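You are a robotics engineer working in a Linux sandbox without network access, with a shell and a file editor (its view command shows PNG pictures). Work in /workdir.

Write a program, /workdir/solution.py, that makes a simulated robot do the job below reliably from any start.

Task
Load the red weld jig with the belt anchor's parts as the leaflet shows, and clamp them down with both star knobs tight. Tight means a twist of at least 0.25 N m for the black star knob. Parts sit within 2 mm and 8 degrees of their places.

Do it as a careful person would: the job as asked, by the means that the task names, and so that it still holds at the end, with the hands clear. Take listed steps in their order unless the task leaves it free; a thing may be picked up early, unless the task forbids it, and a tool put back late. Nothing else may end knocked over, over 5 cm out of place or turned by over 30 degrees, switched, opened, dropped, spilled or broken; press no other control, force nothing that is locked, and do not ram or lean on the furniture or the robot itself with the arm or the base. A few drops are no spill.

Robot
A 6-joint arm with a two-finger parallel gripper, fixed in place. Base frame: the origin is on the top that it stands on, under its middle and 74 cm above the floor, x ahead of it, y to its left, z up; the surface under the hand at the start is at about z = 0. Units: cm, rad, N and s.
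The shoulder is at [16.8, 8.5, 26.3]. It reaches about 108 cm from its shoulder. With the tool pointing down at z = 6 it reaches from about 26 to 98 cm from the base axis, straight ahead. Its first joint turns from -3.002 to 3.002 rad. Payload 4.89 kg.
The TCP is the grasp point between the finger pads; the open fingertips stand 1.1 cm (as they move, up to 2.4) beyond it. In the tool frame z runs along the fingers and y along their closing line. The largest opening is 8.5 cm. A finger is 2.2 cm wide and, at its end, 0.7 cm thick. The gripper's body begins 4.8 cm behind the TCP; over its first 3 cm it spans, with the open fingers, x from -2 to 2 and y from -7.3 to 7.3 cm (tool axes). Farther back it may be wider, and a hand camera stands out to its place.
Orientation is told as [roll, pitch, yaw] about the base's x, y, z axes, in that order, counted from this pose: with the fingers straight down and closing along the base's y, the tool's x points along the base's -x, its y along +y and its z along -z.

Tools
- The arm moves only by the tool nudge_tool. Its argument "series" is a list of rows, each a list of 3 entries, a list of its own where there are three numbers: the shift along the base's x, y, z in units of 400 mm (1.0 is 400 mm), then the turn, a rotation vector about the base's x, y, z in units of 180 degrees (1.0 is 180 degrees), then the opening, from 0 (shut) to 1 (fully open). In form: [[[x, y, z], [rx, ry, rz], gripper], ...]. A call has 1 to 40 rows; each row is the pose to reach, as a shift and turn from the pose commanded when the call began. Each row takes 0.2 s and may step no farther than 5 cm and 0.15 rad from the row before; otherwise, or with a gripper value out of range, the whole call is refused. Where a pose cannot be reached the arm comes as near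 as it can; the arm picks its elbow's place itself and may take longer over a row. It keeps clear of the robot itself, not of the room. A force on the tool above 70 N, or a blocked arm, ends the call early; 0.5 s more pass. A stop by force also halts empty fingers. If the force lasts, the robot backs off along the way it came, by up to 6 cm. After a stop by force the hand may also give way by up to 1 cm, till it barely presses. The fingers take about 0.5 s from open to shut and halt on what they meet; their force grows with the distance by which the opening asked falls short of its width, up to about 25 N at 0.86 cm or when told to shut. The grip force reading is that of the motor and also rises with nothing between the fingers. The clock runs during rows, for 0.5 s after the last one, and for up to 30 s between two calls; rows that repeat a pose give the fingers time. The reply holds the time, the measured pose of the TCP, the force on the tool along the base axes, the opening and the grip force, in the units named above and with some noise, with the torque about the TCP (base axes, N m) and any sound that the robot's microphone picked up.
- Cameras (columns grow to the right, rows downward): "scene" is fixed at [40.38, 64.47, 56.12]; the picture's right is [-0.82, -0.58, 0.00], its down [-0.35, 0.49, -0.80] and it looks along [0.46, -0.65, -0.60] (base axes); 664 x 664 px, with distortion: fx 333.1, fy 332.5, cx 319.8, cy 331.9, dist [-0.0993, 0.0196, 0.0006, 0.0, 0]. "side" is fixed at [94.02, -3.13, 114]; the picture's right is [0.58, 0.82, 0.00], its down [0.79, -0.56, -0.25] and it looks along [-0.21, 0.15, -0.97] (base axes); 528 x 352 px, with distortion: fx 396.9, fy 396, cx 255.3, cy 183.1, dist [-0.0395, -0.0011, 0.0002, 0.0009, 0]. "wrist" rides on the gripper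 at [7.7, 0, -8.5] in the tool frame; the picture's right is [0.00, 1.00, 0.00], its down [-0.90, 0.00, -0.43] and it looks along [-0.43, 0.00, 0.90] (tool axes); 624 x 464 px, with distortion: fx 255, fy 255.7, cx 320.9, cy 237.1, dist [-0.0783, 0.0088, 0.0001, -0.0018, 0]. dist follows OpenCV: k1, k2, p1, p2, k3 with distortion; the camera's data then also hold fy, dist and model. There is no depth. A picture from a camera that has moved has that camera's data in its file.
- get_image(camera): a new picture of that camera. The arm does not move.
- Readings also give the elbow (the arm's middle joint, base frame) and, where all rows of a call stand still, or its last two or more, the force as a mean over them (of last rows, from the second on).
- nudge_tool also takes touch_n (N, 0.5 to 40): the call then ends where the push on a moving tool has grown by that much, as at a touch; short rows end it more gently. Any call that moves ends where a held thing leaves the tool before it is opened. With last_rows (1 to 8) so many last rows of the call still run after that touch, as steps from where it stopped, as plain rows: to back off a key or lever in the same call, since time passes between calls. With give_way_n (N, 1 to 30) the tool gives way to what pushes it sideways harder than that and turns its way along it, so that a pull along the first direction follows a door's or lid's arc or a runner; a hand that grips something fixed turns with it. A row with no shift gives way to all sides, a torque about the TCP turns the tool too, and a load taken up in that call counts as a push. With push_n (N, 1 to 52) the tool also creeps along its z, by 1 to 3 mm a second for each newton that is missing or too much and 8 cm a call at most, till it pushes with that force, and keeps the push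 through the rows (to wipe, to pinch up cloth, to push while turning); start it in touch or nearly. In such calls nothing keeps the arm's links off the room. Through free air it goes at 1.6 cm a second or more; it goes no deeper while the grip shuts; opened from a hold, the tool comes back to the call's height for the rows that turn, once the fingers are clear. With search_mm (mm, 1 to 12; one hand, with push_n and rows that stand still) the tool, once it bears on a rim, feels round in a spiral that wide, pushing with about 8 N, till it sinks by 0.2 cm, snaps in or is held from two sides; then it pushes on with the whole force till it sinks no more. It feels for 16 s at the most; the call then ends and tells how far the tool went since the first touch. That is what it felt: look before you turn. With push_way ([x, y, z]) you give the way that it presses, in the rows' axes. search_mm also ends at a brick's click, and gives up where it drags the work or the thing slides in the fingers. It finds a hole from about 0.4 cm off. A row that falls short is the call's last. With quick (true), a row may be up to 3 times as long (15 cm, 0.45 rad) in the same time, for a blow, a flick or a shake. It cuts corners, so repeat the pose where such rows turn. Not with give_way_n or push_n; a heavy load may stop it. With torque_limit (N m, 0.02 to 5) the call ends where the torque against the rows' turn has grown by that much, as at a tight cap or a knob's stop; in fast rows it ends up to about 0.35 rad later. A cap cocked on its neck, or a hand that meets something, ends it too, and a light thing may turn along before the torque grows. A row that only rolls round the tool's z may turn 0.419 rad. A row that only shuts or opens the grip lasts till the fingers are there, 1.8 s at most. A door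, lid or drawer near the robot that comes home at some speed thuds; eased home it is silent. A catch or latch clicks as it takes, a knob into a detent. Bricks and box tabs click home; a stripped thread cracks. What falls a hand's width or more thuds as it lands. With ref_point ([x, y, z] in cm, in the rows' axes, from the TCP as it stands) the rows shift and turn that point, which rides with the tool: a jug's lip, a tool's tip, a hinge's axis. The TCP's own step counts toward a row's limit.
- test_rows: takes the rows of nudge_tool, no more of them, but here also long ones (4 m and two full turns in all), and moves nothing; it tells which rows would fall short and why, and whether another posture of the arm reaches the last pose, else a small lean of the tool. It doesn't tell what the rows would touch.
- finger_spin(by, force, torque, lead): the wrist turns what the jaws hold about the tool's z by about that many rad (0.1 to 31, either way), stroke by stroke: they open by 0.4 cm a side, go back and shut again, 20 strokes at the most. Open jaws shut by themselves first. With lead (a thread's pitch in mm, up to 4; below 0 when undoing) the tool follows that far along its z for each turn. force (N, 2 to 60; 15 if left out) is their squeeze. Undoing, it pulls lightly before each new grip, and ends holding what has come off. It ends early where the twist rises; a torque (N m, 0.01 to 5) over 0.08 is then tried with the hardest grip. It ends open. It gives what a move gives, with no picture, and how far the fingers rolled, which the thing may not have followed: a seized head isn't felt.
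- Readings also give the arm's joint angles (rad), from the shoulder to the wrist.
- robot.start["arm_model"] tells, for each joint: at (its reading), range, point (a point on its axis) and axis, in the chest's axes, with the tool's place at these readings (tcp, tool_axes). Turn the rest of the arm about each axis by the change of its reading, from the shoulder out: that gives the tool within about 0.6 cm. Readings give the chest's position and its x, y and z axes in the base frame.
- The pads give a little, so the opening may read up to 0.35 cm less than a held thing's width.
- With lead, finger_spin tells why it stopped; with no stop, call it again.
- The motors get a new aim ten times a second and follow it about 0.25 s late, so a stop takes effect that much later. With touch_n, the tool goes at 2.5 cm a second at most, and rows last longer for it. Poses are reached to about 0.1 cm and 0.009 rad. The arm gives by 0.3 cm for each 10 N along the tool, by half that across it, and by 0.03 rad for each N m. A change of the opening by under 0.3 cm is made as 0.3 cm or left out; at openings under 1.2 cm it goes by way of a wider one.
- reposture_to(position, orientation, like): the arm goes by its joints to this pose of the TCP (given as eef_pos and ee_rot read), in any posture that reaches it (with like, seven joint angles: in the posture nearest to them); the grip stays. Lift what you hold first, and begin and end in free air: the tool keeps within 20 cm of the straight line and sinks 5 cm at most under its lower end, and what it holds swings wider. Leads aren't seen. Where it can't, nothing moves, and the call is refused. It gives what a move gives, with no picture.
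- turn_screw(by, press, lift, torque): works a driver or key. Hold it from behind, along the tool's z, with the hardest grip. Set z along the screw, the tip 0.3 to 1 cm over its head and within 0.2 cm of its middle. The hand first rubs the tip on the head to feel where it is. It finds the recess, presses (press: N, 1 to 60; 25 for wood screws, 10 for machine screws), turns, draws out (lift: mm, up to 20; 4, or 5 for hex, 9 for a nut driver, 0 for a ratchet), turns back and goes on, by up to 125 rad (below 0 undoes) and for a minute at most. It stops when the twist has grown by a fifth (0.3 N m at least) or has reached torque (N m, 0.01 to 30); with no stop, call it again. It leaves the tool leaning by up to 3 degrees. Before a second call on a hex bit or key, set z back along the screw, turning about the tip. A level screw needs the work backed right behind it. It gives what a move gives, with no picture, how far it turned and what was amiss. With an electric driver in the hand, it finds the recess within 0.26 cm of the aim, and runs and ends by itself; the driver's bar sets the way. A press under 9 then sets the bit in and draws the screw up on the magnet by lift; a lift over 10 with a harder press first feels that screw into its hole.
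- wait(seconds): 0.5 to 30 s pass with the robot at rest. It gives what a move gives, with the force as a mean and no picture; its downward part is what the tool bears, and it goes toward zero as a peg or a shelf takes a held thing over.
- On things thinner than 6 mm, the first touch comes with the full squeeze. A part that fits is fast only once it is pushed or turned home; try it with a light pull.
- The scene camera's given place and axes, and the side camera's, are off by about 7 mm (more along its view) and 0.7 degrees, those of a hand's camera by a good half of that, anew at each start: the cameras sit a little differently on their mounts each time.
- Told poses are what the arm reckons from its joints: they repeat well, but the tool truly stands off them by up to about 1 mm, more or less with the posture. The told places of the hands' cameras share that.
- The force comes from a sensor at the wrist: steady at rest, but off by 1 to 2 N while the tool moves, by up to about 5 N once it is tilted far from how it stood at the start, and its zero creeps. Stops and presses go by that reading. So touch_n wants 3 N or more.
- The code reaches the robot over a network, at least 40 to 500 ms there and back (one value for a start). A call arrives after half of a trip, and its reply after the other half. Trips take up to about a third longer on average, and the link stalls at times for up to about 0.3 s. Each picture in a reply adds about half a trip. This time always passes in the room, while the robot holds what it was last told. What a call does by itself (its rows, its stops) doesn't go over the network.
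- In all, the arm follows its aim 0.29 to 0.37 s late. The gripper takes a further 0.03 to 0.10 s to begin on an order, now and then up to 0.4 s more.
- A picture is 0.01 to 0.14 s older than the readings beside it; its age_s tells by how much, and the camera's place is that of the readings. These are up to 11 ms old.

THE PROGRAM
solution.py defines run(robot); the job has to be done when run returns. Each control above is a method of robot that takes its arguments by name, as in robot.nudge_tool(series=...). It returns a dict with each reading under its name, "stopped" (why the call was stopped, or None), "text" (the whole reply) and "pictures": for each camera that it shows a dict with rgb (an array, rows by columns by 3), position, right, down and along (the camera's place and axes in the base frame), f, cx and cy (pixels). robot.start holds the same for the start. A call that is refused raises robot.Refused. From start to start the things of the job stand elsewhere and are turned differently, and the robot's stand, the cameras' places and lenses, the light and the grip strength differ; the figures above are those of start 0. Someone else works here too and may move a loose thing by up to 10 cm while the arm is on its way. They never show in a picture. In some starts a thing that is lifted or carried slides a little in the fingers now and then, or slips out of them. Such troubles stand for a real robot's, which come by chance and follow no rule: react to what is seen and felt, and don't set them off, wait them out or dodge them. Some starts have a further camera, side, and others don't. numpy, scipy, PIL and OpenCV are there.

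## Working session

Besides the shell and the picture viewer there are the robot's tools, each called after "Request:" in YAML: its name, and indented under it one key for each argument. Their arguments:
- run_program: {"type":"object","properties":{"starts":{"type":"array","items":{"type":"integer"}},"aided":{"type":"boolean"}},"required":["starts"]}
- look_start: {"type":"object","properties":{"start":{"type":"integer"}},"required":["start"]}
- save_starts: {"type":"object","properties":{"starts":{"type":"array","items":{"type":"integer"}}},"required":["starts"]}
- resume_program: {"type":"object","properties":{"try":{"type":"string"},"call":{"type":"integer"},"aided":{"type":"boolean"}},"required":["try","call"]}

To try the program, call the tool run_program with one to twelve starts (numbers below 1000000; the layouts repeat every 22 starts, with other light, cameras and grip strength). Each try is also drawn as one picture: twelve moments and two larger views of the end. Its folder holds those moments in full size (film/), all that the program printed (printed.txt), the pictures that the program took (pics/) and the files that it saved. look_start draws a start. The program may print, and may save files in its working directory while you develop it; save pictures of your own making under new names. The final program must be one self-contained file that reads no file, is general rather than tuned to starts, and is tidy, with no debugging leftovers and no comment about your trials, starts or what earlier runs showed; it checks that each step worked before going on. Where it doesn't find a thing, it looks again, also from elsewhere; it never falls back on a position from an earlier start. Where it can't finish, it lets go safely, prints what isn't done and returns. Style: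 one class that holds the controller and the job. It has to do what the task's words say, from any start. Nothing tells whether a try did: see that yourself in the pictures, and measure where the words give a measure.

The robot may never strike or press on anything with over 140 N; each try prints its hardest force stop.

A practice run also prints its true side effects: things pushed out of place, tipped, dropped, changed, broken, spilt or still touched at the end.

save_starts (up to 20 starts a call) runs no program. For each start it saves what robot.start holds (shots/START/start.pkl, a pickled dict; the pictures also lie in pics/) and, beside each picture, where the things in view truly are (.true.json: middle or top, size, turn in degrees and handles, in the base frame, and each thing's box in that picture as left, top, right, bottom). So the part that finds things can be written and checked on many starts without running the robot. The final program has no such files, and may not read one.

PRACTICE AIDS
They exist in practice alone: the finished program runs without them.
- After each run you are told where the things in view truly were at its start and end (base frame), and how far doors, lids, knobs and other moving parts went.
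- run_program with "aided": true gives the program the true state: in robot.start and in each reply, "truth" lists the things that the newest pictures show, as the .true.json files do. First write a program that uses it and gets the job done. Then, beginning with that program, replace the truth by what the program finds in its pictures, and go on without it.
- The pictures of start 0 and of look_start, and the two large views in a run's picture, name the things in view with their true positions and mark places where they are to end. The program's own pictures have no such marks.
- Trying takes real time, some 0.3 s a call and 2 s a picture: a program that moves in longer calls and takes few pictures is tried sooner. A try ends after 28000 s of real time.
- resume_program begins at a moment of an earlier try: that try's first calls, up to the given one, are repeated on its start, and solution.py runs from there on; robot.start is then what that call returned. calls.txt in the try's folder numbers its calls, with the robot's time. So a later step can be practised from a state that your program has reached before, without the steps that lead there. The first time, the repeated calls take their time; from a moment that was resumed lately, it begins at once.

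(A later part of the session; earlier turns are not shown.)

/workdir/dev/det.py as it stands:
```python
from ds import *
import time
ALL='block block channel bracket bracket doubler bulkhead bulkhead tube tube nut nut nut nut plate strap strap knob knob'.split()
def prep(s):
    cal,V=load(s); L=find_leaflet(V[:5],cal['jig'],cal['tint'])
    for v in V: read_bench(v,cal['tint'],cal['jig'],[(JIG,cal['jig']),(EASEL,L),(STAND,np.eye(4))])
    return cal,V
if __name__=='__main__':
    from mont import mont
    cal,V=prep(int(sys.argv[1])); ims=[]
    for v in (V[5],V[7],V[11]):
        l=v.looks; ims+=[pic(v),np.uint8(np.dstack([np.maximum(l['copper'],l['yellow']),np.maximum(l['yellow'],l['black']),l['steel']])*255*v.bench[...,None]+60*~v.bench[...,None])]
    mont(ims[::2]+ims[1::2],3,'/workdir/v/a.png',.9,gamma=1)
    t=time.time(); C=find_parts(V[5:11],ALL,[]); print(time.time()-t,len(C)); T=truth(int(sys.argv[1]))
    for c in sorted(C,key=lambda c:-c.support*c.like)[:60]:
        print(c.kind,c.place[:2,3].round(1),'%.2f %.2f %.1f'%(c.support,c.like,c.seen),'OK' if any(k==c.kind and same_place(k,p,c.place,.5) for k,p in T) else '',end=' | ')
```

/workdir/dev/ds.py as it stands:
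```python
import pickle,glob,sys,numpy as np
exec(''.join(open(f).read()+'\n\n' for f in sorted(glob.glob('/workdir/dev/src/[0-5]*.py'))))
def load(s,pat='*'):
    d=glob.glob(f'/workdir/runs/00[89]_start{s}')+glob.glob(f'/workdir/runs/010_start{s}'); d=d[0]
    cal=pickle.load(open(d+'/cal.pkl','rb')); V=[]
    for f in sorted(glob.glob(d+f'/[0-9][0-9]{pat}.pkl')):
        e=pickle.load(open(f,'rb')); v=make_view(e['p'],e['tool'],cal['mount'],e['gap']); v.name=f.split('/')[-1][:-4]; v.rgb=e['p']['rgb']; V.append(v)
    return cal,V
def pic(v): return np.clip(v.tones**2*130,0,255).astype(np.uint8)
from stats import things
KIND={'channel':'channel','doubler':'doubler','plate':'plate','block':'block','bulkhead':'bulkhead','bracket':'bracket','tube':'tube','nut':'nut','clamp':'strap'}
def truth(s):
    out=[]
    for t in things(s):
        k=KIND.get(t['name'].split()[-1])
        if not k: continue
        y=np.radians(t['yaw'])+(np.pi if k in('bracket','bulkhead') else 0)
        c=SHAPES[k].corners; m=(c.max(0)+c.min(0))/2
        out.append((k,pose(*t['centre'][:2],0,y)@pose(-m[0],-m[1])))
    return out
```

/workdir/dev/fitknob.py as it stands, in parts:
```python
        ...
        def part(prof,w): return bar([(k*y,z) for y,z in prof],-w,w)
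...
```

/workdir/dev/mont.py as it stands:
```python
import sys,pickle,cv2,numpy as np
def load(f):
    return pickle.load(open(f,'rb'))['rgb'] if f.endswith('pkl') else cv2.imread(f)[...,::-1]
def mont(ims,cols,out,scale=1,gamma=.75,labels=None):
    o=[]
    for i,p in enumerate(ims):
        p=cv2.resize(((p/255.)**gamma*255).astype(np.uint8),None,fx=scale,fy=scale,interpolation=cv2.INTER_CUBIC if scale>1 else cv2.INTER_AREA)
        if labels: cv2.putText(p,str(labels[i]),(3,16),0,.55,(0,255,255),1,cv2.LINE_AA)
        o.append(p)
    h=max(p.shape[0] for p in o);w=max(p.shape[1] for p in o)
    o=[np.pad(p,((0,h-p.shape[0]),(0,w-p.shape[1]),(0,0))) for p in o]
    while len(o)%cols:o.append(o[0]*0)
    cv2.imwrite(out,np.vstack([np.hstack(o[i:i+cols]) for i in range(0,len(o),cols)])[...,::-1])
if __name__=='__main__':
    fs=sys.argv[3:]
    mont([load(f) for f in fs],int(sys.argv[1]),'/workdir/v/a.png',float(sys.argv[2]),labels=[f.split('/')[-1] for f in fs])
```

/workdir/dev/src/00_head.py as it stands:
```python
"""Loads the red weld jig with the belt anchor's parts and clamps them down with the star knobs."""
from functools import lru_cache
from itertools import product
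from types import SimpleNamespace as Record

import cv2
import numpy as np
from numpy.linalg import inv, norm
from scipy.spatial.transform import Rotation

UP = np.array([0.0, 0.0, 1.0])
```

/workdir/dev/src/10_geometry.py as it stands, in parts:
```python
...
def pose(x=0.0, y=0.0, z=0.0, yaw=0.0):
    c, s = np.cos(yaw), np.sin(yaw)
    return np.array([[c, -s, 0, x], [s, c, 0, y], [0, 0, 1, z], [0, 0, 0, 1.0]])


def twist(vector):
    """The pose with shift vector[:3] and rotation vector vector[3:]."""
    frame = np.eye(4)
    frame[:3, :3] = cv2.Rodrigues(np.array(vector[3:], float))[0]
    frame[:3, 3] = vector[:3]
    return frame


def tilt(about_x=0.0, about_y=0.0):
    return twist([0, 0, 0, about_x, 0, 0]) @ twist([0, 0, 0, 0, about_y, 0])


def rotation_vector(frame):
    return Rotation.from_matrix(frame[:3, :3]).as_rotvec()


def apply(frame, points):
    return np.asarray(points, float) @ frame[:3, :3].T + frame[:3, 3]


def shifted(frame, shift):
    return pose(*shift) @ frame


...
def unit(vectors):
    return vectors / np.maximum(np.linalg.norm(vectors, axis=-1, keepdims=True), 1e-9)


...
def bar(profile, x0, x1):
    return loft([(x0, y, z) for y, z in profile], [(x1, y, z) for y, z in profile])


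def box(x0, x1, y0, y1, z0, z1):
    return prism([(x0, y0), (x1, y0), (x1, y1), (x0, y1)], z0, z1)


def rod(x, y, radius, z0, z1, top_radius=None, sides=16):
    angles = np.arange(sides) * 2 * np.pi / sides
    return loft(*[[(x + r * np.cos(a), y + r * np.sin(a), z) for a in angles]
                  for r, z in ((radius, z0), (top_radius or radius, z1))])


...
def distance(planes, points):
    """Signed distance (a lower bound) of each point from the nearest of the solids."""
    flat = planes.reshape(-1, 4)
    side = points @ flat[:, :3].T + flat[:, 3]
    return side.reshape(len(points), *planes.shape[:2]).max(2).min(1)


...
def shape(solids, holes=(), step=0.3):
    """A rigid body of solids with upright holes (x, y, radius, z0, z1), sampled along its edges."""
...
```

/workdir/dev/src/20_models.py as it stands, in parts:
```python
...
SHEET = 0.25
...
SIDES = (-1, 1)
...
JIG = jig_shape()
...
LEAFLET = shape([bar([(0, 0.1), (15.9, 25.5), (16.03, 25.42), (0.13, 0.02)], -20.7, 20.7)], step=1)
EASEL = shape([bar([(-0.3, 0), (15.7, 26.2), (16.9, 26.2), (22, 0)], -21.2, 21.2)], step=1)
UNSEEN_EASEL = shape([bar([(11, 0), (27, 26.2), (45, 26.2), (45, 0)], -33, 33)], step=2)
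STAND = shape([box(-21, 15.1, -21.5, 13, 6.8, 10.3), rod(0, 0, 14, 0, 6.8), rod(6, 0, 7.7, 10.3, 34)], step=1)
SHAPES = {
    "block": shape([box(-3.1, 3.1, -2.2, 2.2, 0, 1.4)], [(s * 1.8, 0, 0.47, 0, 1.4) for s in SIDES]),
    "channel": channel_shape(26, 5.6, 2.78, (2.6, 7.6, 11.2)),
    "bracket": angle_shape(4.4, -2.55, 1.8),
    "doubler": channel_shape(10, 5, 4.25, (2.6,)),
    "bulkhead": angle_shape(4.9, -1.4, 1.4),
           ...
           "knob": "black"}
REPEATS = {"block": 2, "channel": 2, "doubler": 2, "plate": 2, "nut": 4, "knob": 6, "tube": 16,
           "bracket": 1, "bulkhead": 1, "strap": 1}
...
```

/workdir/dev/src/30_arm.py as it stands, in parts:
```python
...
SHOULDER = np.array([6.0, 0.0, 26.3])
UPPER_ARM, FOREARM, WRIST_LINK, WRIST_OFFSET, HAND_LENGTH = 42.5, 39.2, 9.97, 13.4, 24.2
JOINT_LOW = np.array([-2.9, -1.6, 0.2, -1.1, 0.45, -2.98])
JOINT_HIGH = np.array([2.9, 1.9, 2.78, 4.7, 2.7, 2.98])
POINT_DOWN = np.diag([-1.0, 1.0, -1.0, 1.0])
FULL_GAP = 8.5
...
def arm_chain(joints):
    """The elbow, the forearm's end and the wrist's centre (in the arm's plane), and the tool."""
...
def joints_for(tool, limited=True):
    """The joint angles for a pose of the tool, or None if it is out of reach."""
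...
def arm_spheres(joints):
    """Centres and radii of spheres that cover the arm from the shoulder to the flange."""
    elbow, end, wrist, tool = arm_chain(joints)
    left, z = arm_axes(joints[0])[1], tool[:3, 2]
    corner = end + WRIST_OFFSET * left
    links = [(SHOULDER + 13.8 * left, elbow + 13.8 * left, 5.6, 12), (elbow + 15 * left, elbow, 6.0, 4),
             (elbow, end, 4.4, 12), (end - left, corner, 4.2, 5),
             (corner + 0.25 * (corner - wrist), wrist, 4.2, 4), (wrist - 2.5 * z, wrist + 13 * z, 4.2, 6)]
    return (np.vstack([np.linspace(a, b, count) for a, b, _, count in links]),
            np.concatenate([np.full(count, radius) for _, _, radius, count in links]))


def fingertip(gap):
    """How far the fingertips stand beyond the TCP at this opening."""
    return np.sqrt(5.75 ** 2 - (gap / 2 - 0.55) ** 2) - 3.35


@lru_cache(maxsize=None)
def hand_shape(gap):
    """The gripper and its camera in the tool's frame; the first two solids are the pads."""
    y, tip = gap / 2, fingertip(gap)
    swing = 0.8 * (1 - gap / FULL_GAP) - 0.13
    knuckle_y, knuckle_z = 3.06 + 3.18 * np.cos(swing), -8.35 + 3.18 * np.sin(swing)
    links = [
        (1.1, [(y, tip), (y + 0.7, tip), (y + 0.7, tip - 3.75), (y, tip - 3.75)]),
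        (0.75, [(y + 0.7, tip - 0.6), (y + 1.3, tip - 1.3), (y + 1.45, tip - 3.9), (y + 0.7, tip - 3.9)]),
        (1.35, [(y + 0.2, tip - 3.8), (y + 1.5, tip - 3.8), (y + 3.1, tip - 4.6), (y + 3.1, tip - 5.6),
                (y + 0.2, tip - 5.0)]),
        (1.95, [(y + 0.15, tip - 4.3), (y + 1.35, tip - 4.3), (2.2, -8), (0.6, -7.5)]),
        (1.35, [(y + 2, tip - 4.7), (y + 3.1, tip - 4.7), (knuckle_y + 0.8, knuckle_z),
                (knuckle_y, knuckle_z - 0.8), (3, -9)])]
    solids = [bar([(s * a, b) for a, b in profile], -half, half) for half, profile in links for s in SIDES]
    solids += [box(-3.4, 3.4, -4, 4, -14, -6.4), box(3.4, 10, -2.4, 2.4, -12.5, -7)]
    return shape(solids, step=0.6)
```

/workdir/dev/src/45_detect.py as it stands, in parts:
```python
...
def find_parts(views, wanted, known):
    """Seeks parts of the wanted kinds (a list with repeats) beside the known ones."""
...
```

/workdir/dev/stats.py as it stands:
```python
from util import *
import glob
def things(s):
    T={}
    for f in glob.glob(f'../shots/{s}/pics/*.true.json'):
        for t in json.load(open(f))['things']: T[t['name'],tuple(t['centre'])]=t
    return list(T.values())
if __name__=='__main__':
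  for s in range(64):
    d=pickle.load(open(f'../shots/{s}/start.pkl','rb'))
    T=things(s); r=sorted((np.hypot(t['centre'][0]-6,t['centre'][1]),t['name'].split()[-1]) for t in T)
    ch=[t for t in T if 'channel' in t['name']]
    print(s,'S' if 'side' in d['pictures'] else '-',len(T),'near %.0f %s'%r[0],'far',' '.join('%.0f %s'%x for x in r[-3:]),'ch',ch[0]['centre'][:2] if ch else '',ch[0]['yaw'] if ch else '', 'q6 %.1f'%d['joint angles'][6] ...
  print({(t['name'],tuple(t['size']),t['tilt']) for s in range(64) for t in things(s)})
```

```bash
cd /workdir/dev; cat >> src/20_models.py <<'E'
PEGBOARD = shape([box(-74, 74, 49.5, 56, 0, 95)], step=8)
POLE = shape([rod(-14, -14.5, 4.5, 10.3, 120, sides=8)], step=3)

# The leaflet's steps in their order: each part with its place in the jig.
PLAN = [
    *[("block", pose(s * 9.4, 0, 1.6)) for s in SIDES],
    ("channel", pose(0, 0, 3)),
    *[("bracket", pose(s * 7, 5.4, 3)) for s in SIDES],
    ("doubler", pose(0, 0, 3.25)),
    *[("bulkhead", pose(s * 7.6, 0, 3.25, -s * np.pi / 2)) for s in SIDES],
    *[("tube", pose(s * 2.6, 0, 3.5)) for s in SIDES],
    *[("nut", pose(s * x, y, 3.25)) for x, y in ((11.2, 0), (7, 5.4)) for s in SIDES],
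    ("plate", pose(0, 0, 7.5)),
    *[("strap", pose(s * 9.4, -5.5, 5.8)) for s in SIDES],
    *[("knob", pose(s * 9.4, -5.5, 7.2)) for s in SIDES],
]
# Heights in the jig at which a part on its way down meets a pin's tip or an edge.
ENTRIES = {"block": (5.05, 4.7), "channel": (9, 5.05), "bracket": (5.8, 5.05), "doubler": (9, 5.8),
           "bulkhead": (5.8, 4.7), "tube": (9,), "nut": (5.05,), "plate": (9,), "strap": (8.15, 7.2),
           "knob": (8.15,)}


def pinch(yaw, middle, width, depths, cost=0.0, slides=(0,)):
    """Two faces to hold a part by: their normal, the point between them, how deep the pads reach."""
    return Record(line=np.array([np.cos(yaw), np.sin(yaw), 0]), middle=np.array(middle, float),
                  width=width, depths=depths, cost=cost, slides=slides)


ALONG, ACROSS = 0.0, np.pi / 2
PINCHES = {
    "block": [pinch(ACROSS, (0, 0, 0.7), 4.4, (1.1,), 0, (0, -1, 1)), pinch(ALONG, (0, 0, 0.7), 6.2, (1.1,), 0.2)],
    "channel": [pinch(ACROSS, (0, 0, 1.4), 5.6, (2.0,))],
    "bracket": [pinch(ACROSS, (0, -2.425, 2), SHEET, (1.0, 2.0), 0, (0, -1, 1)),
                pinch(ALONG, (0, -2.3, 2), 4.4, (3.0,), 1.0)],
    "doubler": [pinch(ACROSS, (0, 0, 2), 5.0, (1.4, 2.5), 0, (0, -2, 2))],
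    "bulkhead": [pinch(ACROSS, (0, -1.275, 2), SHEET, (2.0, 1.2), 0, (0, -1, 1)),
                 pinch(ALONG, (0, -1.1, 2), 4.9, (3.0,), 1.0)],
    "tube": [pinch(k * np.pi / 8, (0, 0, 2), 2.0, (1.9,)) for k in range(8)],
    "nut": [pinch(yaw, (0, 0, 0.45), 1.86, (0.7,)) for yaw in (ALONG, ACROSS)],
    "plate": [pinch(ACROSS, (0, 0, 0.7), 5.0, (1.15,), 0, (0, -2, 2))],
    "strap": [pinch(ALONG, (0, -0.4, 0.7), 2.2, (1.1,), 0, (0, -1.5, 1.5)), pinch(ACROSS, (0, 0.05, 0.7), 7.1, (1.2,), 0.8)],
    "knob": [pinch((k + 0.5) * np.pi / 3, (0, 0, 1.9), 3.7, (1.5,)) for k in range(3)],
}
E
cat > src/50_plan.py <<'E'
# ----------------------------------------------------------------------------------------------
# Planning moves and grips
# ----------------------------------------------------------------------------------------------

LEANS = (0, 0.15, 0.3, 0.45, 0.55, 0.65, 0.75, 0.85)
STAND_OFF = 9.0
HOVER = 11.0


def obstacle(body, place):
    """A body at its place, ready for distance tests."""
    points = apply(place, np.vstack([body.points, body.corners]))
    return Record(points=points, planes=body.planes @ inv(place), low=points.min(0), high=points.max(0))


def clearance(one, others, enough):
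    """The distance of one obstacle from the others, or enough if it is more."""
    least = enough
    for other in others:
        if (other.low - enough < one.high).all() and (one.low - enough < other.high).all():
            for a, b in ((one, other), (other, one)):
                near = a.points[((a.points > b.low - enough) & (a.points < b.high + enough)).all(1)]
                if len(near):
                    least = min(least, distance(b.planes, near).min())
    return least


def hand_at(tool, gap):
    return obstacle(hand_shape(round(gap, 1)), tool)


def arm_is_clear(tool, room):
    """Whether the arm reaches the pose with room to spare from the furniture and from itself."""
    joints = joints_for(tool)
    if joints is None:
        return False
    centres, radii = arm_spheres(joints)
    if (centres[:, 2] - radii).min() < 5.0:
        return False
    if any((distance(thing.planes, centres) - radii).min() < 1.5 for thing in room.furniture):
        return False
    if (distance(room.stand.planes, centres[-15:]) - radii[-15:]).min() < 2.0:
        return False
    hand = apply(tool, hand_shape(FULL_GAP).corners)
    return (norm(hand[:, None] - centres[:28], axis=2) - radii[:28]).min() > 1.5


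def is_free(tool, gap, room, things, held=None, margin=1.2):
    """Whether arm, hand and held part keep the margin from everything at this pose."""
    if not arm_is_clear(tool, room):
        return False
    movers = [hand_at(tool, gap)] + ([obstacle(SHAPES[held.kind], tool @ held.hold)] if held else [])
    return all(mover.low[2] > margin and clearance(mover, room.fixed + things, margin) >= margin
               for mover in movers)


def straight(start, goal, step=3.0):
    """Poses along a straight line; the last is the goal."""
    turn, shift = rotation_vector(goal @ inv(start)), (goal - start)[:3, 3]
    count = int(max(norm(shift) / step, norm(turn) / 0.1)) + 1
    return [shifted(twist([0, 0, 0, *turn * share]) @ shifted(start, -start[:3, 3]), start[:3, 3] + shift * share)
            for share in np.arange(1, count + 1) / count]


def swing(start, goal):
    """Poses along an even motion of all joints; the last is the goal."""
    first, last = joints_for(start, False), joints_for(goal, False)
    fine = [arm_chain(joints)[3] for joints in np.linspace(first, last, 17)]
    count = int(16 * max(max(norm((a - b)[:3, 3]) / 4.2, norm(rotation_vector(a @ inv(b))) / 0.135)
                         for a, b in zip(fine, fine[1:]))) + 1
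    return [arm_chain(joints)[3] for joints in np.linspace(first, last, count + 1)[1:-1]] + [goal]


def raised(tool, height, outward=0.0):
    out = unit(tool[:3, 3] * [1, 1, 0] - SHOULDER * [1, 1, 0])
    return shifted(tool, UP * max(height - tool[2, 3], 0) + outward * out)


def route(start, goal, gap, room, things, held):
    """A free way between two poses, or None."""
    for margin in (1.5, 0.7):
        for height in (0, 17, 24, 32, 40):
            for leave, arrive in ((0, 0), (8, 0), (0, 8), (-8, 0), (0, -8), (8, 8), (8, -8), (-8, 8)):
                first, last = raised(start, height, leave), raised(goal, height, arrive)
                if joints_for(last) is None or (height and joints_for(first) is None):
                    continue
                path = [*straight(start, first), *swing(first, last), *straight(last, goal)]
                away = [tool for tool in path if min(norm((tool - end)[:3, 3]) for end in (start, goal)) > 1
                        or min(norm(rotation_vector(tool @ inv(end))) for end in (start, goal)) > 0.1]
                if all(is_free(tool, gap, room, things, held, margin) for tool in away):
                    return path
    return None


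def pads_on(place, top, faces, depth, flip, lean, slide):
    """The tool's pose with its pads on two upright faces, leaning about the closing line."""
    line = place[:3, :3] @ faces.line * flip
    tool = pose(yaw=np.arctan2(-line[0], line[1])) @ tilt(0, lean) @ POINT_DOWN
    x, back = np.meshgrid(np.linspace(-1.1, 1.1, 23), np.linspace(0, 3, 31))
    pad = apply(tool, np.column_stack([x.ravel(), 0 * x.ravel(), fingertip(faces.width) - back.ravel()]))
    lowest = pad[:, 2].min()
    touching = pad[pad[:, 2] < lowest + depth].mean(0)
    middle = apply(place, faces.middle) + slide * np.cross(UP, line)
    return shifted(tool, [*(middle - touching)[:2], max(top - depth, 0.2) - lowest])


def grips(kind, place):
    """The ways to take a part where it lies, the likeliest first."""
    top = apply(place, SHAPES[kind].corners)[:, 2].max()
    found = []
    for faces in PINCHES[kind]:
        if abs(place[2, :3] @ faces.line) > 0.2:
            continue
        for (rank, depth), slide, flip, lean in product(enumerate(faces.depths), faces.slides, SIDES,
                                                        {s * lean for lean in LEANS for s in SIDES}):
            hold = inv(pads_on(place, top, faces, depth, flip, lean, slide)) @ place
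            cost = faces.cost + 0.1 * rank + 0.4 * bool(slide) + 2 * abs(lean) + 0.3 * bool(lean)
            found.append(Record(kind=kind, reach=hold, hold=hold, width=faces.width, cost=cost))
    return sorted(found, key=lambda grip: grip.cost)


def way_out(tool, part, width, room, things, plays=(1.8, 1.3, 0.9)):
    """How the hand best comes to a part on the bench and leaves with it: opening, direction, room."""
    if not arm_is_clear(tool, room):
        return None
    near, body = room.fixed + things, SHAPES[part.kind]
    itself = obstacle(body, part.place)
    for play in plays:
        gap = min(width + play, FULL_GAP)
        hand = hand_at(tool, gap)
        spare = min(clearance(hand, near, 0.8), clearance(hand_at(tool, width), near, 0.8))
        if spare < 0.2 or hand.low[2] < 0.1 or clearance(hand, [itself], 0.2) < 0.1:
            continue
        for way in (-tool[:3, 2], UP):
            if not is_free(shifted(tool, way * STAND_OFF), gap, room, things):
                continue
            steps = [way * length for length in (0.5, 1, 2, 3, 4.5, 6.5, STAND_OFF)]
            hands = min(clearance(hand_at(shifted(tool, step), gap), near, 0.8) for step in steps[1:-1])
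            load = min(clearance(obstacle(body, shifted(part.place, step)), near, 0.3) for step in steps)
            if hands >= 0.2 and load >= min(0.3, clearance(itself, near, 0.3) - 0.02):
                return Record(gap=gap, way=way, cost=1.8 - play + 2 * (0.8 - min(spare, hands)))
    return None


def way_in(grip, target, room, things):
    """How the held part best goes to its place in the jig: its pose there and the opening to let go with."""
    best = None
    for k in range(REPEATS[grip.kind]):
        place = target @ pose(yaw=2 * np.pi * k / REPEATS[grip.kind])
        tool = place @ inv(grip.hold)
        hover = shifted(tool, UP * (HOVER - place[2, 3]))
        if grip.kind == "knob" and tool[2, 2] > -0.99:
            return None
        if not (arm_is_clear(tool, room) and arm_is_clear(hover, room)):
            continue
        for play in (1.2, 0.7):
            gap = min(grip.width + play, FULL_GAP)
            spare = min(clearance(hand_at(shifted(tool, UP * rise), opening), room.fixed + things, 0.6)
                        for rise, opening in ((0, grip.width), (0, gap), (1, gap), (2.5, gap), (4.5, gap)))
            cost = 1.2 - play + 2 * (0.6 - spare) + 0.1 * abs(joints_for(tool)[5])
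            if spare > 0.12 and (best is None or cost < best.cost):
                best = Record(place=place, gap=gap, cost=cost)
    return best


def choose_grip(part, target, room, things):
    """The best grip for a part; one that cannot go straight into the jig costs a detour."""
    best = None
    for grip in grips(part.kind, part.place):
        if best and grip.cost >= best.cost:
            break
        grip.lift = way_out(part.place @ inv(grip.reach), part, grip.width, room, things)
        if grip.lift:
            entry = target is not None and way_in(grip, target, room, things)
            grip.cost += grip.lift.cost + (entry.cost if entry else 2.5)
            grip.direct = bool(entry)
            if best is None or grip.cost < best.cost:
                best = grip
    return best


def make_room(jig, leaflet):
    """The things that stay where they are."""
    stand = obstacle(STAND, np.eye(4))
    furniture = [obstacle(POLE, np.eye(4))]
    fixed = [stand]
    if jig is not None:
        easel = (UNSEEN_EASEL, jig) if leaflet is None else (EASEL, leaflet)
        furniture += [obstacle(PEGBOARD, jig), obstacle(*easel)]
        fixed.append(obstacle(JIG, jig))
    return Record(stand=stand, furniture=furniture, fixed=fixed + furniture)
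E
sed -i 's/^from types import/from itertools import product\nfrom types import/' src/00_head.py
sed -i 's/^STAND = shape/UNSEEN_EASEL = shape([bar([(11, 0), (27, 26.2), (45, 26.2), (45, 0)], -33, 33)], step=2)\nSTAND = shape/' src/20_models.py
cat > plan0.py <<'E'
from det import *
for s in range(11):
    cal,V=prep(s); F=find_parts(V[5:11],ALL,[])
    pickle.dump(dict(jig=cal['jig'],leaflet=V[0].fixtures[1][1],parts=[(f.kind,f.place) for f in F]),open(f'worlds/{s}.pkl','wb'))
E
mkdir -p worlds; python3 plan0.py
cat > plan1.py <<'E'
from ds import *
import time
def simulate(w,verbose=True):
    room=make_room(w['jig'],w['leaflet']); loose=[Record(kind=k,place=p) for k,p in w['parts']]; loaded=[]; out=[]
    for k,t in PLAN:
        T=w['jig']@t; best=None
        for p in [p for p in loose if p.kind==k]:
            things=[obstacle(SHAPES[o.kind],o.place) for o in loose+loaded if o is not p]
            g=choose_grip(p,T,room,things)
            if best is None or (g and (best[0] is None or g.cost<best[0].cost)): best=g,p
        if best is None: out.append(k+' absent'); continue
        g,p=best; loose=[o for o in loose if o is not p]; loaded.append(Record(kind=k,place=T)); r=np.hypot(p.place[0,3]-6,p.place[1,3])
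        if g is None: out.append('%s r%.0f NONE'%(k,r))
        elif g.cost>1.3: out.append('%s r%.0f c%.1f lean%.0f w%.1f%s'%(k,r,g.cost,np.degrees(np.arccos(min(1,-(p.place@inv(g.reach))[2,2]))),g.width,'' if g.direct else ' PARK'))
    return out
if __name__=='__main__':
  for s in map(int,sys.argv[1:]):
    t=time.time(); o=simulate(pickle.load(open(f'worlds/{s}.pkl','rb'))); print(s,'%.0fs'%(time.time()-t),'; '.join(o),flush=True)
E
export OMP_NUM_THREADS=1; (python3 plan1.py 0 1 2 3 4 5 > o1.txt &  python3 plan1.py 6 7 8 9 10 > o2.txt; wait); cat o1.txt o2.txt
```

```text
0 38s block r43 c2.7 lean17 w4.4; block r81 c2.7 lean0 w6.2 PARK; bracket r101 NONE; bulkhead r93 c1.4 lean26 w0.2; nut r89 c1.4 lean0 w1.9; nut r84 c1.4 lean0 w1.9; nut r50 NONE; nut r22 NONE; knob r95 c3.7 lean26 w3.7 PARK
1 44s block r73 c2.0 lean17 w4.4; block r28 c2.4 lean32 w6.2; bracket r25 c1.4 lean9 w0.2; doubler r17 c2.0 lean32 w5.0; tube r14 c1.7 lean32 w2.0; nut r30 c1.4 lean0 w1.9; nut r56 c1.4 lean0 w1.9
2 30s block r45 c1.9 lean17 w4.4; block r98 c3.6 lean17 w6.2 PARK; bracket r105 NONE; bulkhead r98 NONE; nut r40 c1.4 lean0 w1.9; nut r61 c1.4 lean0 w1.9; nut r96 c1.9 lean17 w1.9; plate r24 c1.6 lean17 w5.0
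3 43s block r35 c2.0 lean17 w4.4; block r88 c1.9 lean17 w4.4; channel r73 NONE; bracket r24 c1.8 lean17 w0.2; bracket r97 c4.7 lean26 w4.4 PARK; nut r42 c1.4 lean0 w1.9; nut r30 c1.4 lean0 w1.9; nut r105 NONE; plate r76 NONE
4 35s block r93 c1.9 lean17 w4.4; block r49 c1.9 lean17 w4.4; bracket r92 c1.4 lean9 w0.2; doubler r104 NONE; nut r76 c1.4 lean0 w1.9; nut r40 c2.3 lean0 w1.9; nut r24 c3.4 lean17 w1.9 PARK; nut r90 NONE; knob r102 c4.1 lean37 w3.7 PARK
5 42s block r91 c1.9 lean17 w4.4; block r28 c1.9 lean17 w4.4; tube r99 c1.4 lean26 w2.0; nut r84 c1.4 lean0 w1.9; nut r81 c1.4 lean0 w1.9; strap r105 NONE; knob r98 c3.4 lean17 w3.7 PARK
6 39s block r54 c2.0 lean17 w4.4; block r74 c2.4 lean32 w6.2; bracket r91 c4.1 lean9 w4.4 PARK; tube r102 c1.7 lean32 w2.0; nut r30 c1.4 lean0 w1.9; nut r90 c1.4 lean0 w1.9; nut r27 c1.5 lean9 w1.9; nut r96 NONE; knob r27 c3.1 lean9 w3.7 PARK; knob r103 c3.9 lean32 w3.7 PARK
7 49s block r80 c2.0 lean17 w4.4; block r26 c1.9 lean17 w4.4; doubler r17 c1.9 lean26 w5.0; nut r79 c1.4 lean0 w1.9; nut r41 c1.4 lean0 w1.9; nut r69 c2.6 lean0 w1.9; knob r97 c3.4 lean17 w3.7 PARK; knob r18 c3.7 lean26 w3.7 PARK
8 31s block r41 c1.9 lean17 w4.4; block r98 c4.0 lean32 w6.2; nut r65 c1.4 lean0 w1.9; nut r29 c1.4 lean0 w1.9; nut r44 c1.8 lean0 w1.9; nut r68 NONE; strap r102 c3.4 lean32 w7.1
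9 35s block r56 c2.4 lean32 w6.2; block r22 c2.4 lean32 w6.2; bracket r97 c2.0 lean26 w0.2; nut r29 c1.4 lean0 w1.9; nut r89 c1.4 lean0 w1.9; nut r96 c1.8 lean17 w1.9; strap r72 c1.4 lean0 w2.2
10 46s block r46 c2.0 lean17 w4.4; block r97 NONE; bracket r20 c1.7 lean17 w0.2; bracket r91 c2.0 lean26 w0.2; nut r78 c1.4 lean0 w1.9; nut r35 c1.4 lean0 w1.9; strap r67 c1.7 lean0 w7.1; knob r26 c3.1 lean9 w3.7 PARK; knob r96 c3.4 lean17 w3.7 PARK
```

```bash
cd /workdir/dev; cat > draw.py <<'E'
from ds import *
from mont import mont
def top(w,c,half=11,S=14,extra=()):
    im=np.full((int(2*half*S),)*2+(3,),230,np.uint8)
    px=lambda P:np.column_stack([(P[:,0]-c[0]+half)*S,(c[1]+half-P[:,1])*S])
    for body,p,col in [(JIG,w['jig'],(200,90,90)),(EASEL,w['leaflet'],(180,180,150)),(STAND,np.eye(4),(90,90,90))]+[(SHAPES[k],p,(90,120,200)) for k,p in w['parts']]+list(extra):
        for s in sorted(body.solids,key=lambda s:apply(p,s.corners)[:,2].max()):
            h=cv2.convexHull(px(apply(p,s.corners)).astype(np.int32)); cv2.fillConvexPoly(im,h,col); cv2.polylines(im,[h],True,(0,0,0))
    o=unit(np.array([6,0])-c[:2]); cv2.arrowedLine(im,(30,40),(int(30+20*o[0]),int(40-20*o[1])),(255,0,0),2)
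    return im
if __name__=='__main__':
    ims=[];lab=[]
    for a in sys.argv[1:]:
        s,k,r=a.split(':'); w=pickle.load(open(f'worlds/{s}.pkl','rb'))
        p=min([p for kk,p in w['parts'] if kk==k],key=lambda p:abs(np.hypot(p[0,3]-6,p[1,3])-float(r))); ims.append(top(w,p[:2,3])); lab.append(a)
    mont(ims,5,'/workdir/v/a.png',1,gamma=1,labels=lab)
E
python3 draw.py 0:bracket:101 0:nut:50 0:nut:22 2:bracket:105 2:bulkhead:98 3:channel:73 3:nut:105 3:plate:76 4:doubler:104 4:nut:90 5:strap:105 6:nut:96 8:nut:68 10:block:97 0:block:81
```

```text
(no output)
```

View /workdir/v/a.png

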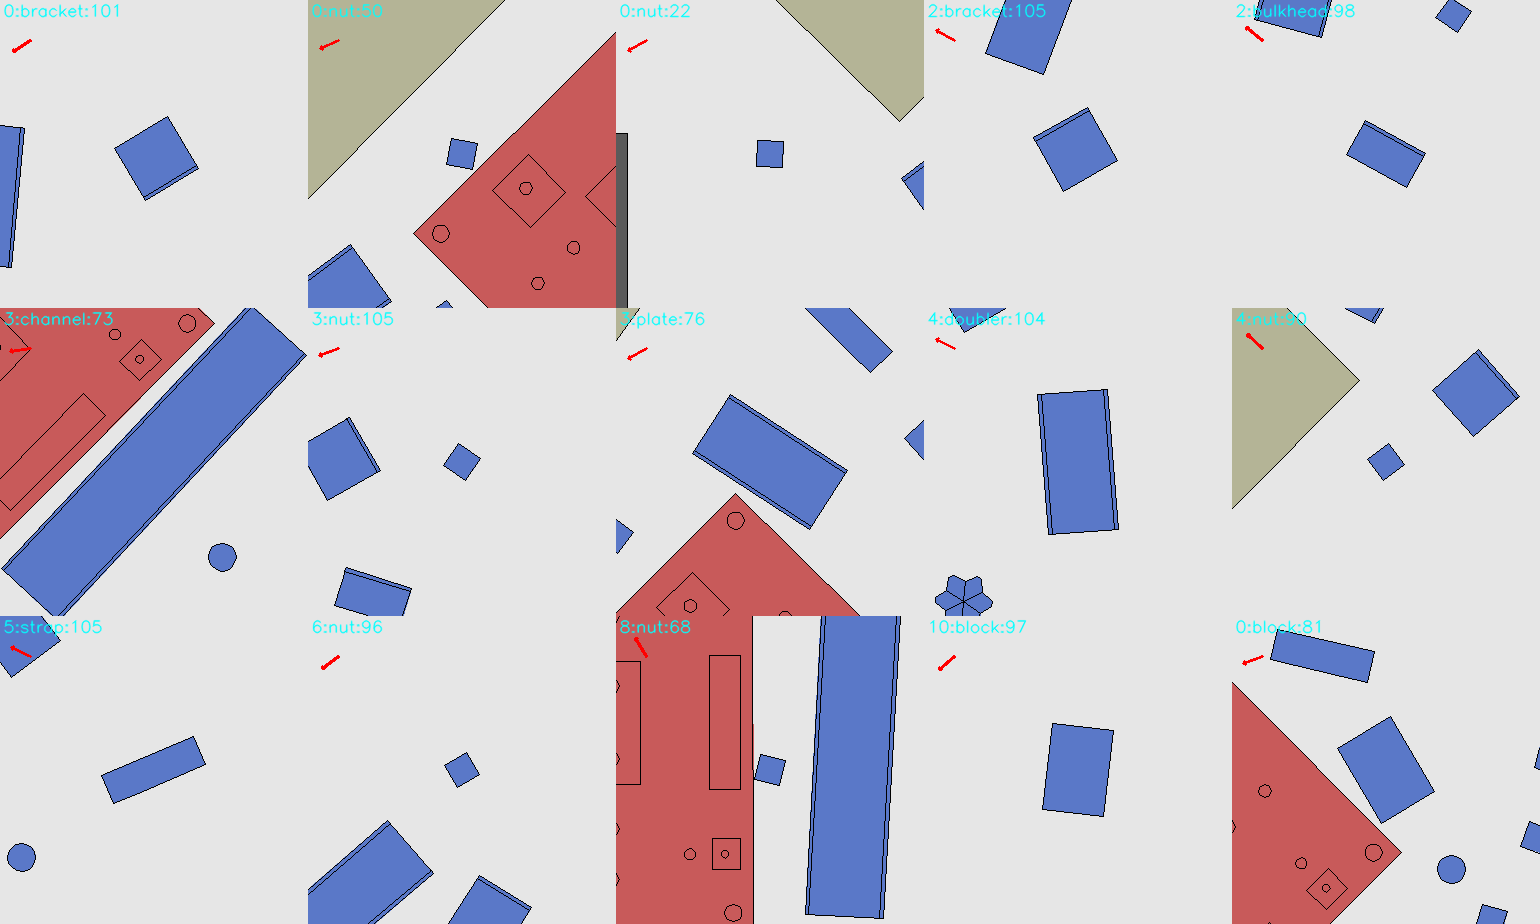

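```bash
cd /workdir/dev; python3 - <<'E'
p='src/20_models.py'; s=open(p).read()
a=s.index('def pinch(')
s=s[:a]+'''def pinch(yaw, middle, width, depths, slides, skew, cost=0.0):
    """Two faces to hold a part by: their normal, the point between them and their distance.

    depths (below the part's top) and slides (along the faces) tell where the pads may go; skew is
    how far askew the fingers may close and still turn the part square to them.
    """
    return Record(line=np.array([np.cos(yaw), np.sin(yaw), 0]), middle=np.array(middle, float), width=width,
                  depths=depths, slides=sorted({s * slide for slide in (0, *slides) for s in SIDES}),
                  skew=skew, cost=cost)


def wall_pinches(half_width, depths, slides):
    return [pinch(ACROSS, (0, s * (half_width - SHEET / 2), 1), SHEET, depths, slides, 1.0, 1.0) for s in SIDES]


ALONG, ACROSS = 0.0, np.pi / 2
PINCHES = {
    "block": [pinch(ACROSS, (0, 0, 0.7), 4.4, (1.15,), (1,), 0.6), pinch(ALONG, (0, 0, 0.7), 6.2, (1.15,), (1,), 0.6, 0.2)],
    "channel": [pinch(ACROSS, (0, 0, 1.4), 5.6, (2.0, 1.0), (), 0.2), *wall_pinches(2.8, (2.0,), ())],
    "bracket": [pinch(ACROSS, (0, -2.425, 2), SHEET, (1.0, 2.2), (1.3,), 1.0)],
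    "doubler": [pinch(ACROSS, (0, 0, 2), 5.0, (1.4, 2.5), (2,), 0.6), *wall_pinches(2.5, (2.5,), (2,))],
    "bulkhead": [pinch(ACROSS, (0, -1.275, 2), SHEET, (2.0, 1.2), (1.3,), 1.0)],
    "tube": [pinch(k * np.pi / 12, (0, 0, 2), 2.0, (1.9,), (), 0) for k in range(12)],
    "nut": [pinch(yaw, (0, 0, 0.45), 1.86, (0.7,), (0.5,), 0.8) for yaw in (ALONG, ACROSS)],
    "plate": [pinch(ACROSS, (0, 0, 0.7), 5.0, (1.15,), (2,), 0.6), *wall_pinches(2.5, (0.95,), (2,))],
    "strap": [pinch(ALONG, (0, -0.4, 0.7), 2.2, (1.1,), (1.5,), 1.0), pinch(ACROSS, (0, 0.05, 0.7), 7.1, (1.2,), (), 0.2, 1.5)],
    "knob": [pinch((k + 0.5) * np.pi / 3, (0, 0, 1.9), 3.7, (1.5,), (), 0.6) for k in range(3)],
}
'''
s=s.replace('"tube": 16','"tube": 24').replace('bar([(-0.3, 0), (15.7, 26.2), (16.9, 26.2), (22, 0)], -21.2, 21.2)','bar([(-0.3, 0), (15.6, 25.8), (16.6, 25.8), (22, 0)], -21, 21)')
open(p,'w').write(s)
p='src/30_arm.py'; s=open(p).read()
s=s.replace('13.8 * left, 5.6, 12)','13.8 * left, 5.2, 12)').replace('[-2.9, -1.6, 0.2,','[-2.9, -1.6, 0.14,').replace('(elbow, end, 4.4, 12)','(elbow, end, 4.1, 12)')
open(p,'w').write(s)
p='src/50_plan.py'; s=open(p).read()
s=s.replace('''def arm_is_clear(''','''def ball_distance(thing, centres):
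    """The distance of each point from a convex obstacle."""
    planes = thing.planes[0]
    sides = centres @ planes[:, :3].T + planes[:, 3]
    lengths = sides.max(1)
    beside = (distance(thing.planes, centres - lengths[:, None] * planes[sides.argmax(1), :3]) > 0.01) & (lengths < 8)
    lengths[beside] = cdist(centres[beside], thing.points).min(1, initial=np.inf)
    return lengths


def arm_is_clear(''')
s=s.replace('(distance(thing.planes, centres) - radii).min() < 1.5','(ball_distance(thing, centres) - radii).min() < 1.0')
s=s.replace('(norm(hand[:, None] - centres[:28], axis=2) - radii[:28])','(cdist(hand, centres[:28]) - radii[:28])')
a=s.index('def pads_on'); b=s.index('def way_in')
s=s[:a]+'''@lru_cache(maxsize=None)
def leaning_pad(width, depth, lean):
    """The tool's pose that centres the pads' lowest depth over the origin, their lowest edge at z = 0."""
    tool = tilt(0, lean) @ POINT_DOWN
    x, back = np.meshgrid(np.linspace(-1.1, 1.1, 23), np.linspace(0, 3, 31))
    pad = apply(tool, np.column_stack([x.ravel(), 0 * x.ravel(), fingertip(width) - back.ravel()]))
    lowest = pad[:, 2].min()
    return shifted(tool, [-pad[pad[:, 2] < lowest + depth, 0].mean(), 0, -lowest])


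def grips(kind, place):
    """The ways to take a part where it lies, the likeliest first."""
    top = apply(place, SHAPES[kind].corners)[:, 2].max()
    options = []
    for faces in PINCHES[kind]:
        if abs(place[2, :3] @ faces.line) < 0.2:
            skews = [skew for skew in np.arange(-5, 6) * 0.2 if abs(skew) < faces.skew + 0.01]
            for (rank, depth), slide, lean, skew in product(enumerate(faces.depths), faces.slides, LEANS, skews):
                cost = faces.cost + 0.1 * rank + 0.5 * bool(slide) + 2 * abs(lean) + 0.3 * bool(lean)
                options.append((cost + DETOUR * bool(skew) + 1.5 * abs(skew), faces, depth, slide, lean, skew))
    for cost, faces, depth, slide, lean, skew in sorted(options, key=lambda option: option[0]):
        line = place[:3, :3] @ faces.line
        middle = apply(place, faces.middle) + slide * np.cross(UP, line)
        for flip in (0, np.pi):
            frame = pose(*middle[:2], max(top - depth, 0.2), np.arctan2(-line[0], line[1]) + flip + skew)
            hold = inv(frame @ leaning_pad(faces.width, depth, lean)) @ place
            yield Record(kind=kind, hold=hold, width=faces.width, skew=skew, cost=cost)


def way_out(grip, part, room, things):
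    """How the hand best comes to a part on the bench and leaves with it: opening, direction, cost."""
    tool = part.place @ inv(grip.hold)
    if not arm_is_clear(tool, room):
        return None
    near, body = room.fixed + things, SHAPES[part.kind]
    itself = obstacle(body, part.place)
    shut = clearance(hand_at(tool, grip.width), near, 0.8)
    span = grip.width / np.cos(grip.skew) + 2.2 * np.tan(abs(grip.skew))
    if part.kind in ("nut", "knob"):
        span = min(span, 2 * norm(body.corners[:, :2], axis=1).max())
    for play in (1.8, 1.3, 0.9):
        gap = min(span + play, FULL_GAP)
        hand = hand_at(tool, gap)
        if shut < 0.15 or hand.low[2] < 0.1 or clearance(hand, near, 0.2) < 0.15 or clearance(hand, [itself], 0.3) < 0.25:
            continue
        for way in (-tool[:3, 2], UP):
            if not is_free(shifted(tool, way * STAND_OFF), gap, room, things):
                continue
            steps = [way * length for length in (0, 1, 2, 3, 4.5, 6.5)]
            hands = min(clearance(hand_at(shifted(tool, step), gap), near, 0.8) for step in steps)
            load = min(clearance(obstacle(body, shifted(part.place, step)), near, 0.3) for step in steps)
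            if hands >= 0.15 and load >= min(0.3, clearance(itself, near, 0.3) - 0.02):
                return Record(gap=gap, way=way, cost=1.8 - play + 2 * (0.8 - min(shut, hands)))
    return None


'''+s[b:]
a=s.index('def way_in'); b=s.index('def make_room')
s=s[:a]+'''def way_in(grip, target, room, things):
    """How the held part best goes to its place in the jig: its pose there, the opening to let go with, cost."""
    repeats = REPEATS[grip.kind]
    places = [target @ pose(yaw=2 * np.pi * k / repeats) for k in range(repeats)]
    tools = [place @ inv(grip.hold) for place in places]
    if grip.skew or (grip.kind == "knob" and tools[0][2, 2] > -0.99):
        return None
    best = None
    for place, tool in sorted(zip(places, tools), key=lambda each: abs(joints_for(each[1], False)[5])):
        turn = 0.05 * abs(joints_for(tool, False)[5])
        if (best and turn >= best.cost) or not all(
                arm_is_clear(shifted(tool, UP * rise), room) for rise in (0, HOVER - place[2, 3])):
            continue
        for play in (1.2, 0.7):
            gap, spare = min(grip.width + play, FULL_GAP), 0.5
            for rise, opening in ((0, gap), (0, grip.width), (1, gap), (2.5, gap), (4.5, gap)):
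                if spare > 0.12:
                    spare = clearance(hand_at(shifted(tool, UP * rise), opening), room.fixed + things, spare)
            cost = 0.5 * (1.2 - play) + 2 * (0.5 - spare) + turn
            if spare > 0.12 and (best is None or cost < best.cost):
                best = Record(place=place, gap=gap, cost=cost)
    return best


def choose_grip(part, target, room, things):
    """The best grip for a part; one that cannot go straight into the jig costs a detour."""
    best = None
    for grip in grips(part.kind, part.place):
        if best and grip.cost >= best.cost - 0.2:
            break
        if not arm_is_clear(part.place @ inv(grip.hold), room):
            continue
        entry = None if target is None else way_in(grip, target, room, things)
        grip.direct = entry is not None
        grip.cost += entry.cost if entry else DETOUR * (not grip.skew)
        if best is None or grip.cost < best.cost:
            grip.lift = way_out(grip, part, room, things)
            if grip.lift and (best is None or grip.cost + grip.lift.cost < best.cost):
                grip.cost += grip.lift.cost
                best = grip
    return best


'''+s[b:]
s=s.replace('LEANS = (0, 0.15, 0.3, 0.45, 0.55, 0.65, 0.75, 0.85)','LEANS = sorted({s * lean for lean in (0, 0.15, 0.3, 0.42, 0.54, 0.66, 0.78, 0.9) for s in SIDES})\nDETOUR = 2.0')
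open(p,'w').write(s)
E
sed -i 's/^from scipy.spatial.transform/from scipy.spatial.distance import cdist\nfrom scipy.spatial.transform/' src/00_head.py
sed -i "s/g.reach/g.hold/; s/g.cost>1.3/g.cost>2.1/; s/'' if g.direct else ' PARK'/'' if g.direct else ' PARK%.1f'%g.skew/" plan1.py
export OMP_NUM_THREADS=1; (python3 plan1.py 0 1 2 3 4 5 > o1.txt &  python3 plan1.py 6 7 8 9 10 > o2.txt; wait); cat o1.txt o2.txt
```

```text
0 43s block r81 c2.1 lean17 w6.2; block r43 c2.6 lean17 w4.4; nut r22 c2.3 lean17 w1.9; nut r50 c3.4 lean0 w1.9 PARK-0.6; knob r95 c2.9 lean17 w3.7 PARK0.0
1 13s block r28 c2.1 lean17 w6.2
2 7s block r98 c2.2 lean31 w6.2; bracket r105 c4.2 lean45 w0.2 PARK-0.2
3 10s bracket r97 c4.3 lean24 w0.2 PARK0.8; nut r105 c4.2 lean45 w1.9 PARK-0.2
4 13s doubler r104 c5.0 lean38 w5.0 PARK0.6; knob r102 c3.6 lean38 w3.7 PARK0.0
5 9s strap r105 c4.5 lean45 w2.2 PARK-0.4; knob r98 c2.9 lean17 w3.7 PARK0.0
6 12s block r74 c2.1 lean17 w6.2; knob r27 c2.6 lean9 w3.7 PARK0.0; knob r103 c3.4 lean31 w3.7 PARK0.0
7 21s knob r97 c2.9 lean17 w3.7 PARK0.0; knob r18 c3.4 lean31 w3.7 PARK0.0
8 31s block r98 c3.1 lean17 w6.2; nut r68 c3.3 lean0 w1.9 PARK0.2; strap r102 c3.7 lean31 w7.1
9 8s block r56 c2.1 lean17 w6.2; block r22 c2.1 lean17 w6.2
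10 12s block r97 c2.2 lean24 w4.4; knob r26 c2.6 lean9 w3.7 PARK0.0; knob r96 c2.9 lean17 w3.7 PARK0.0
```

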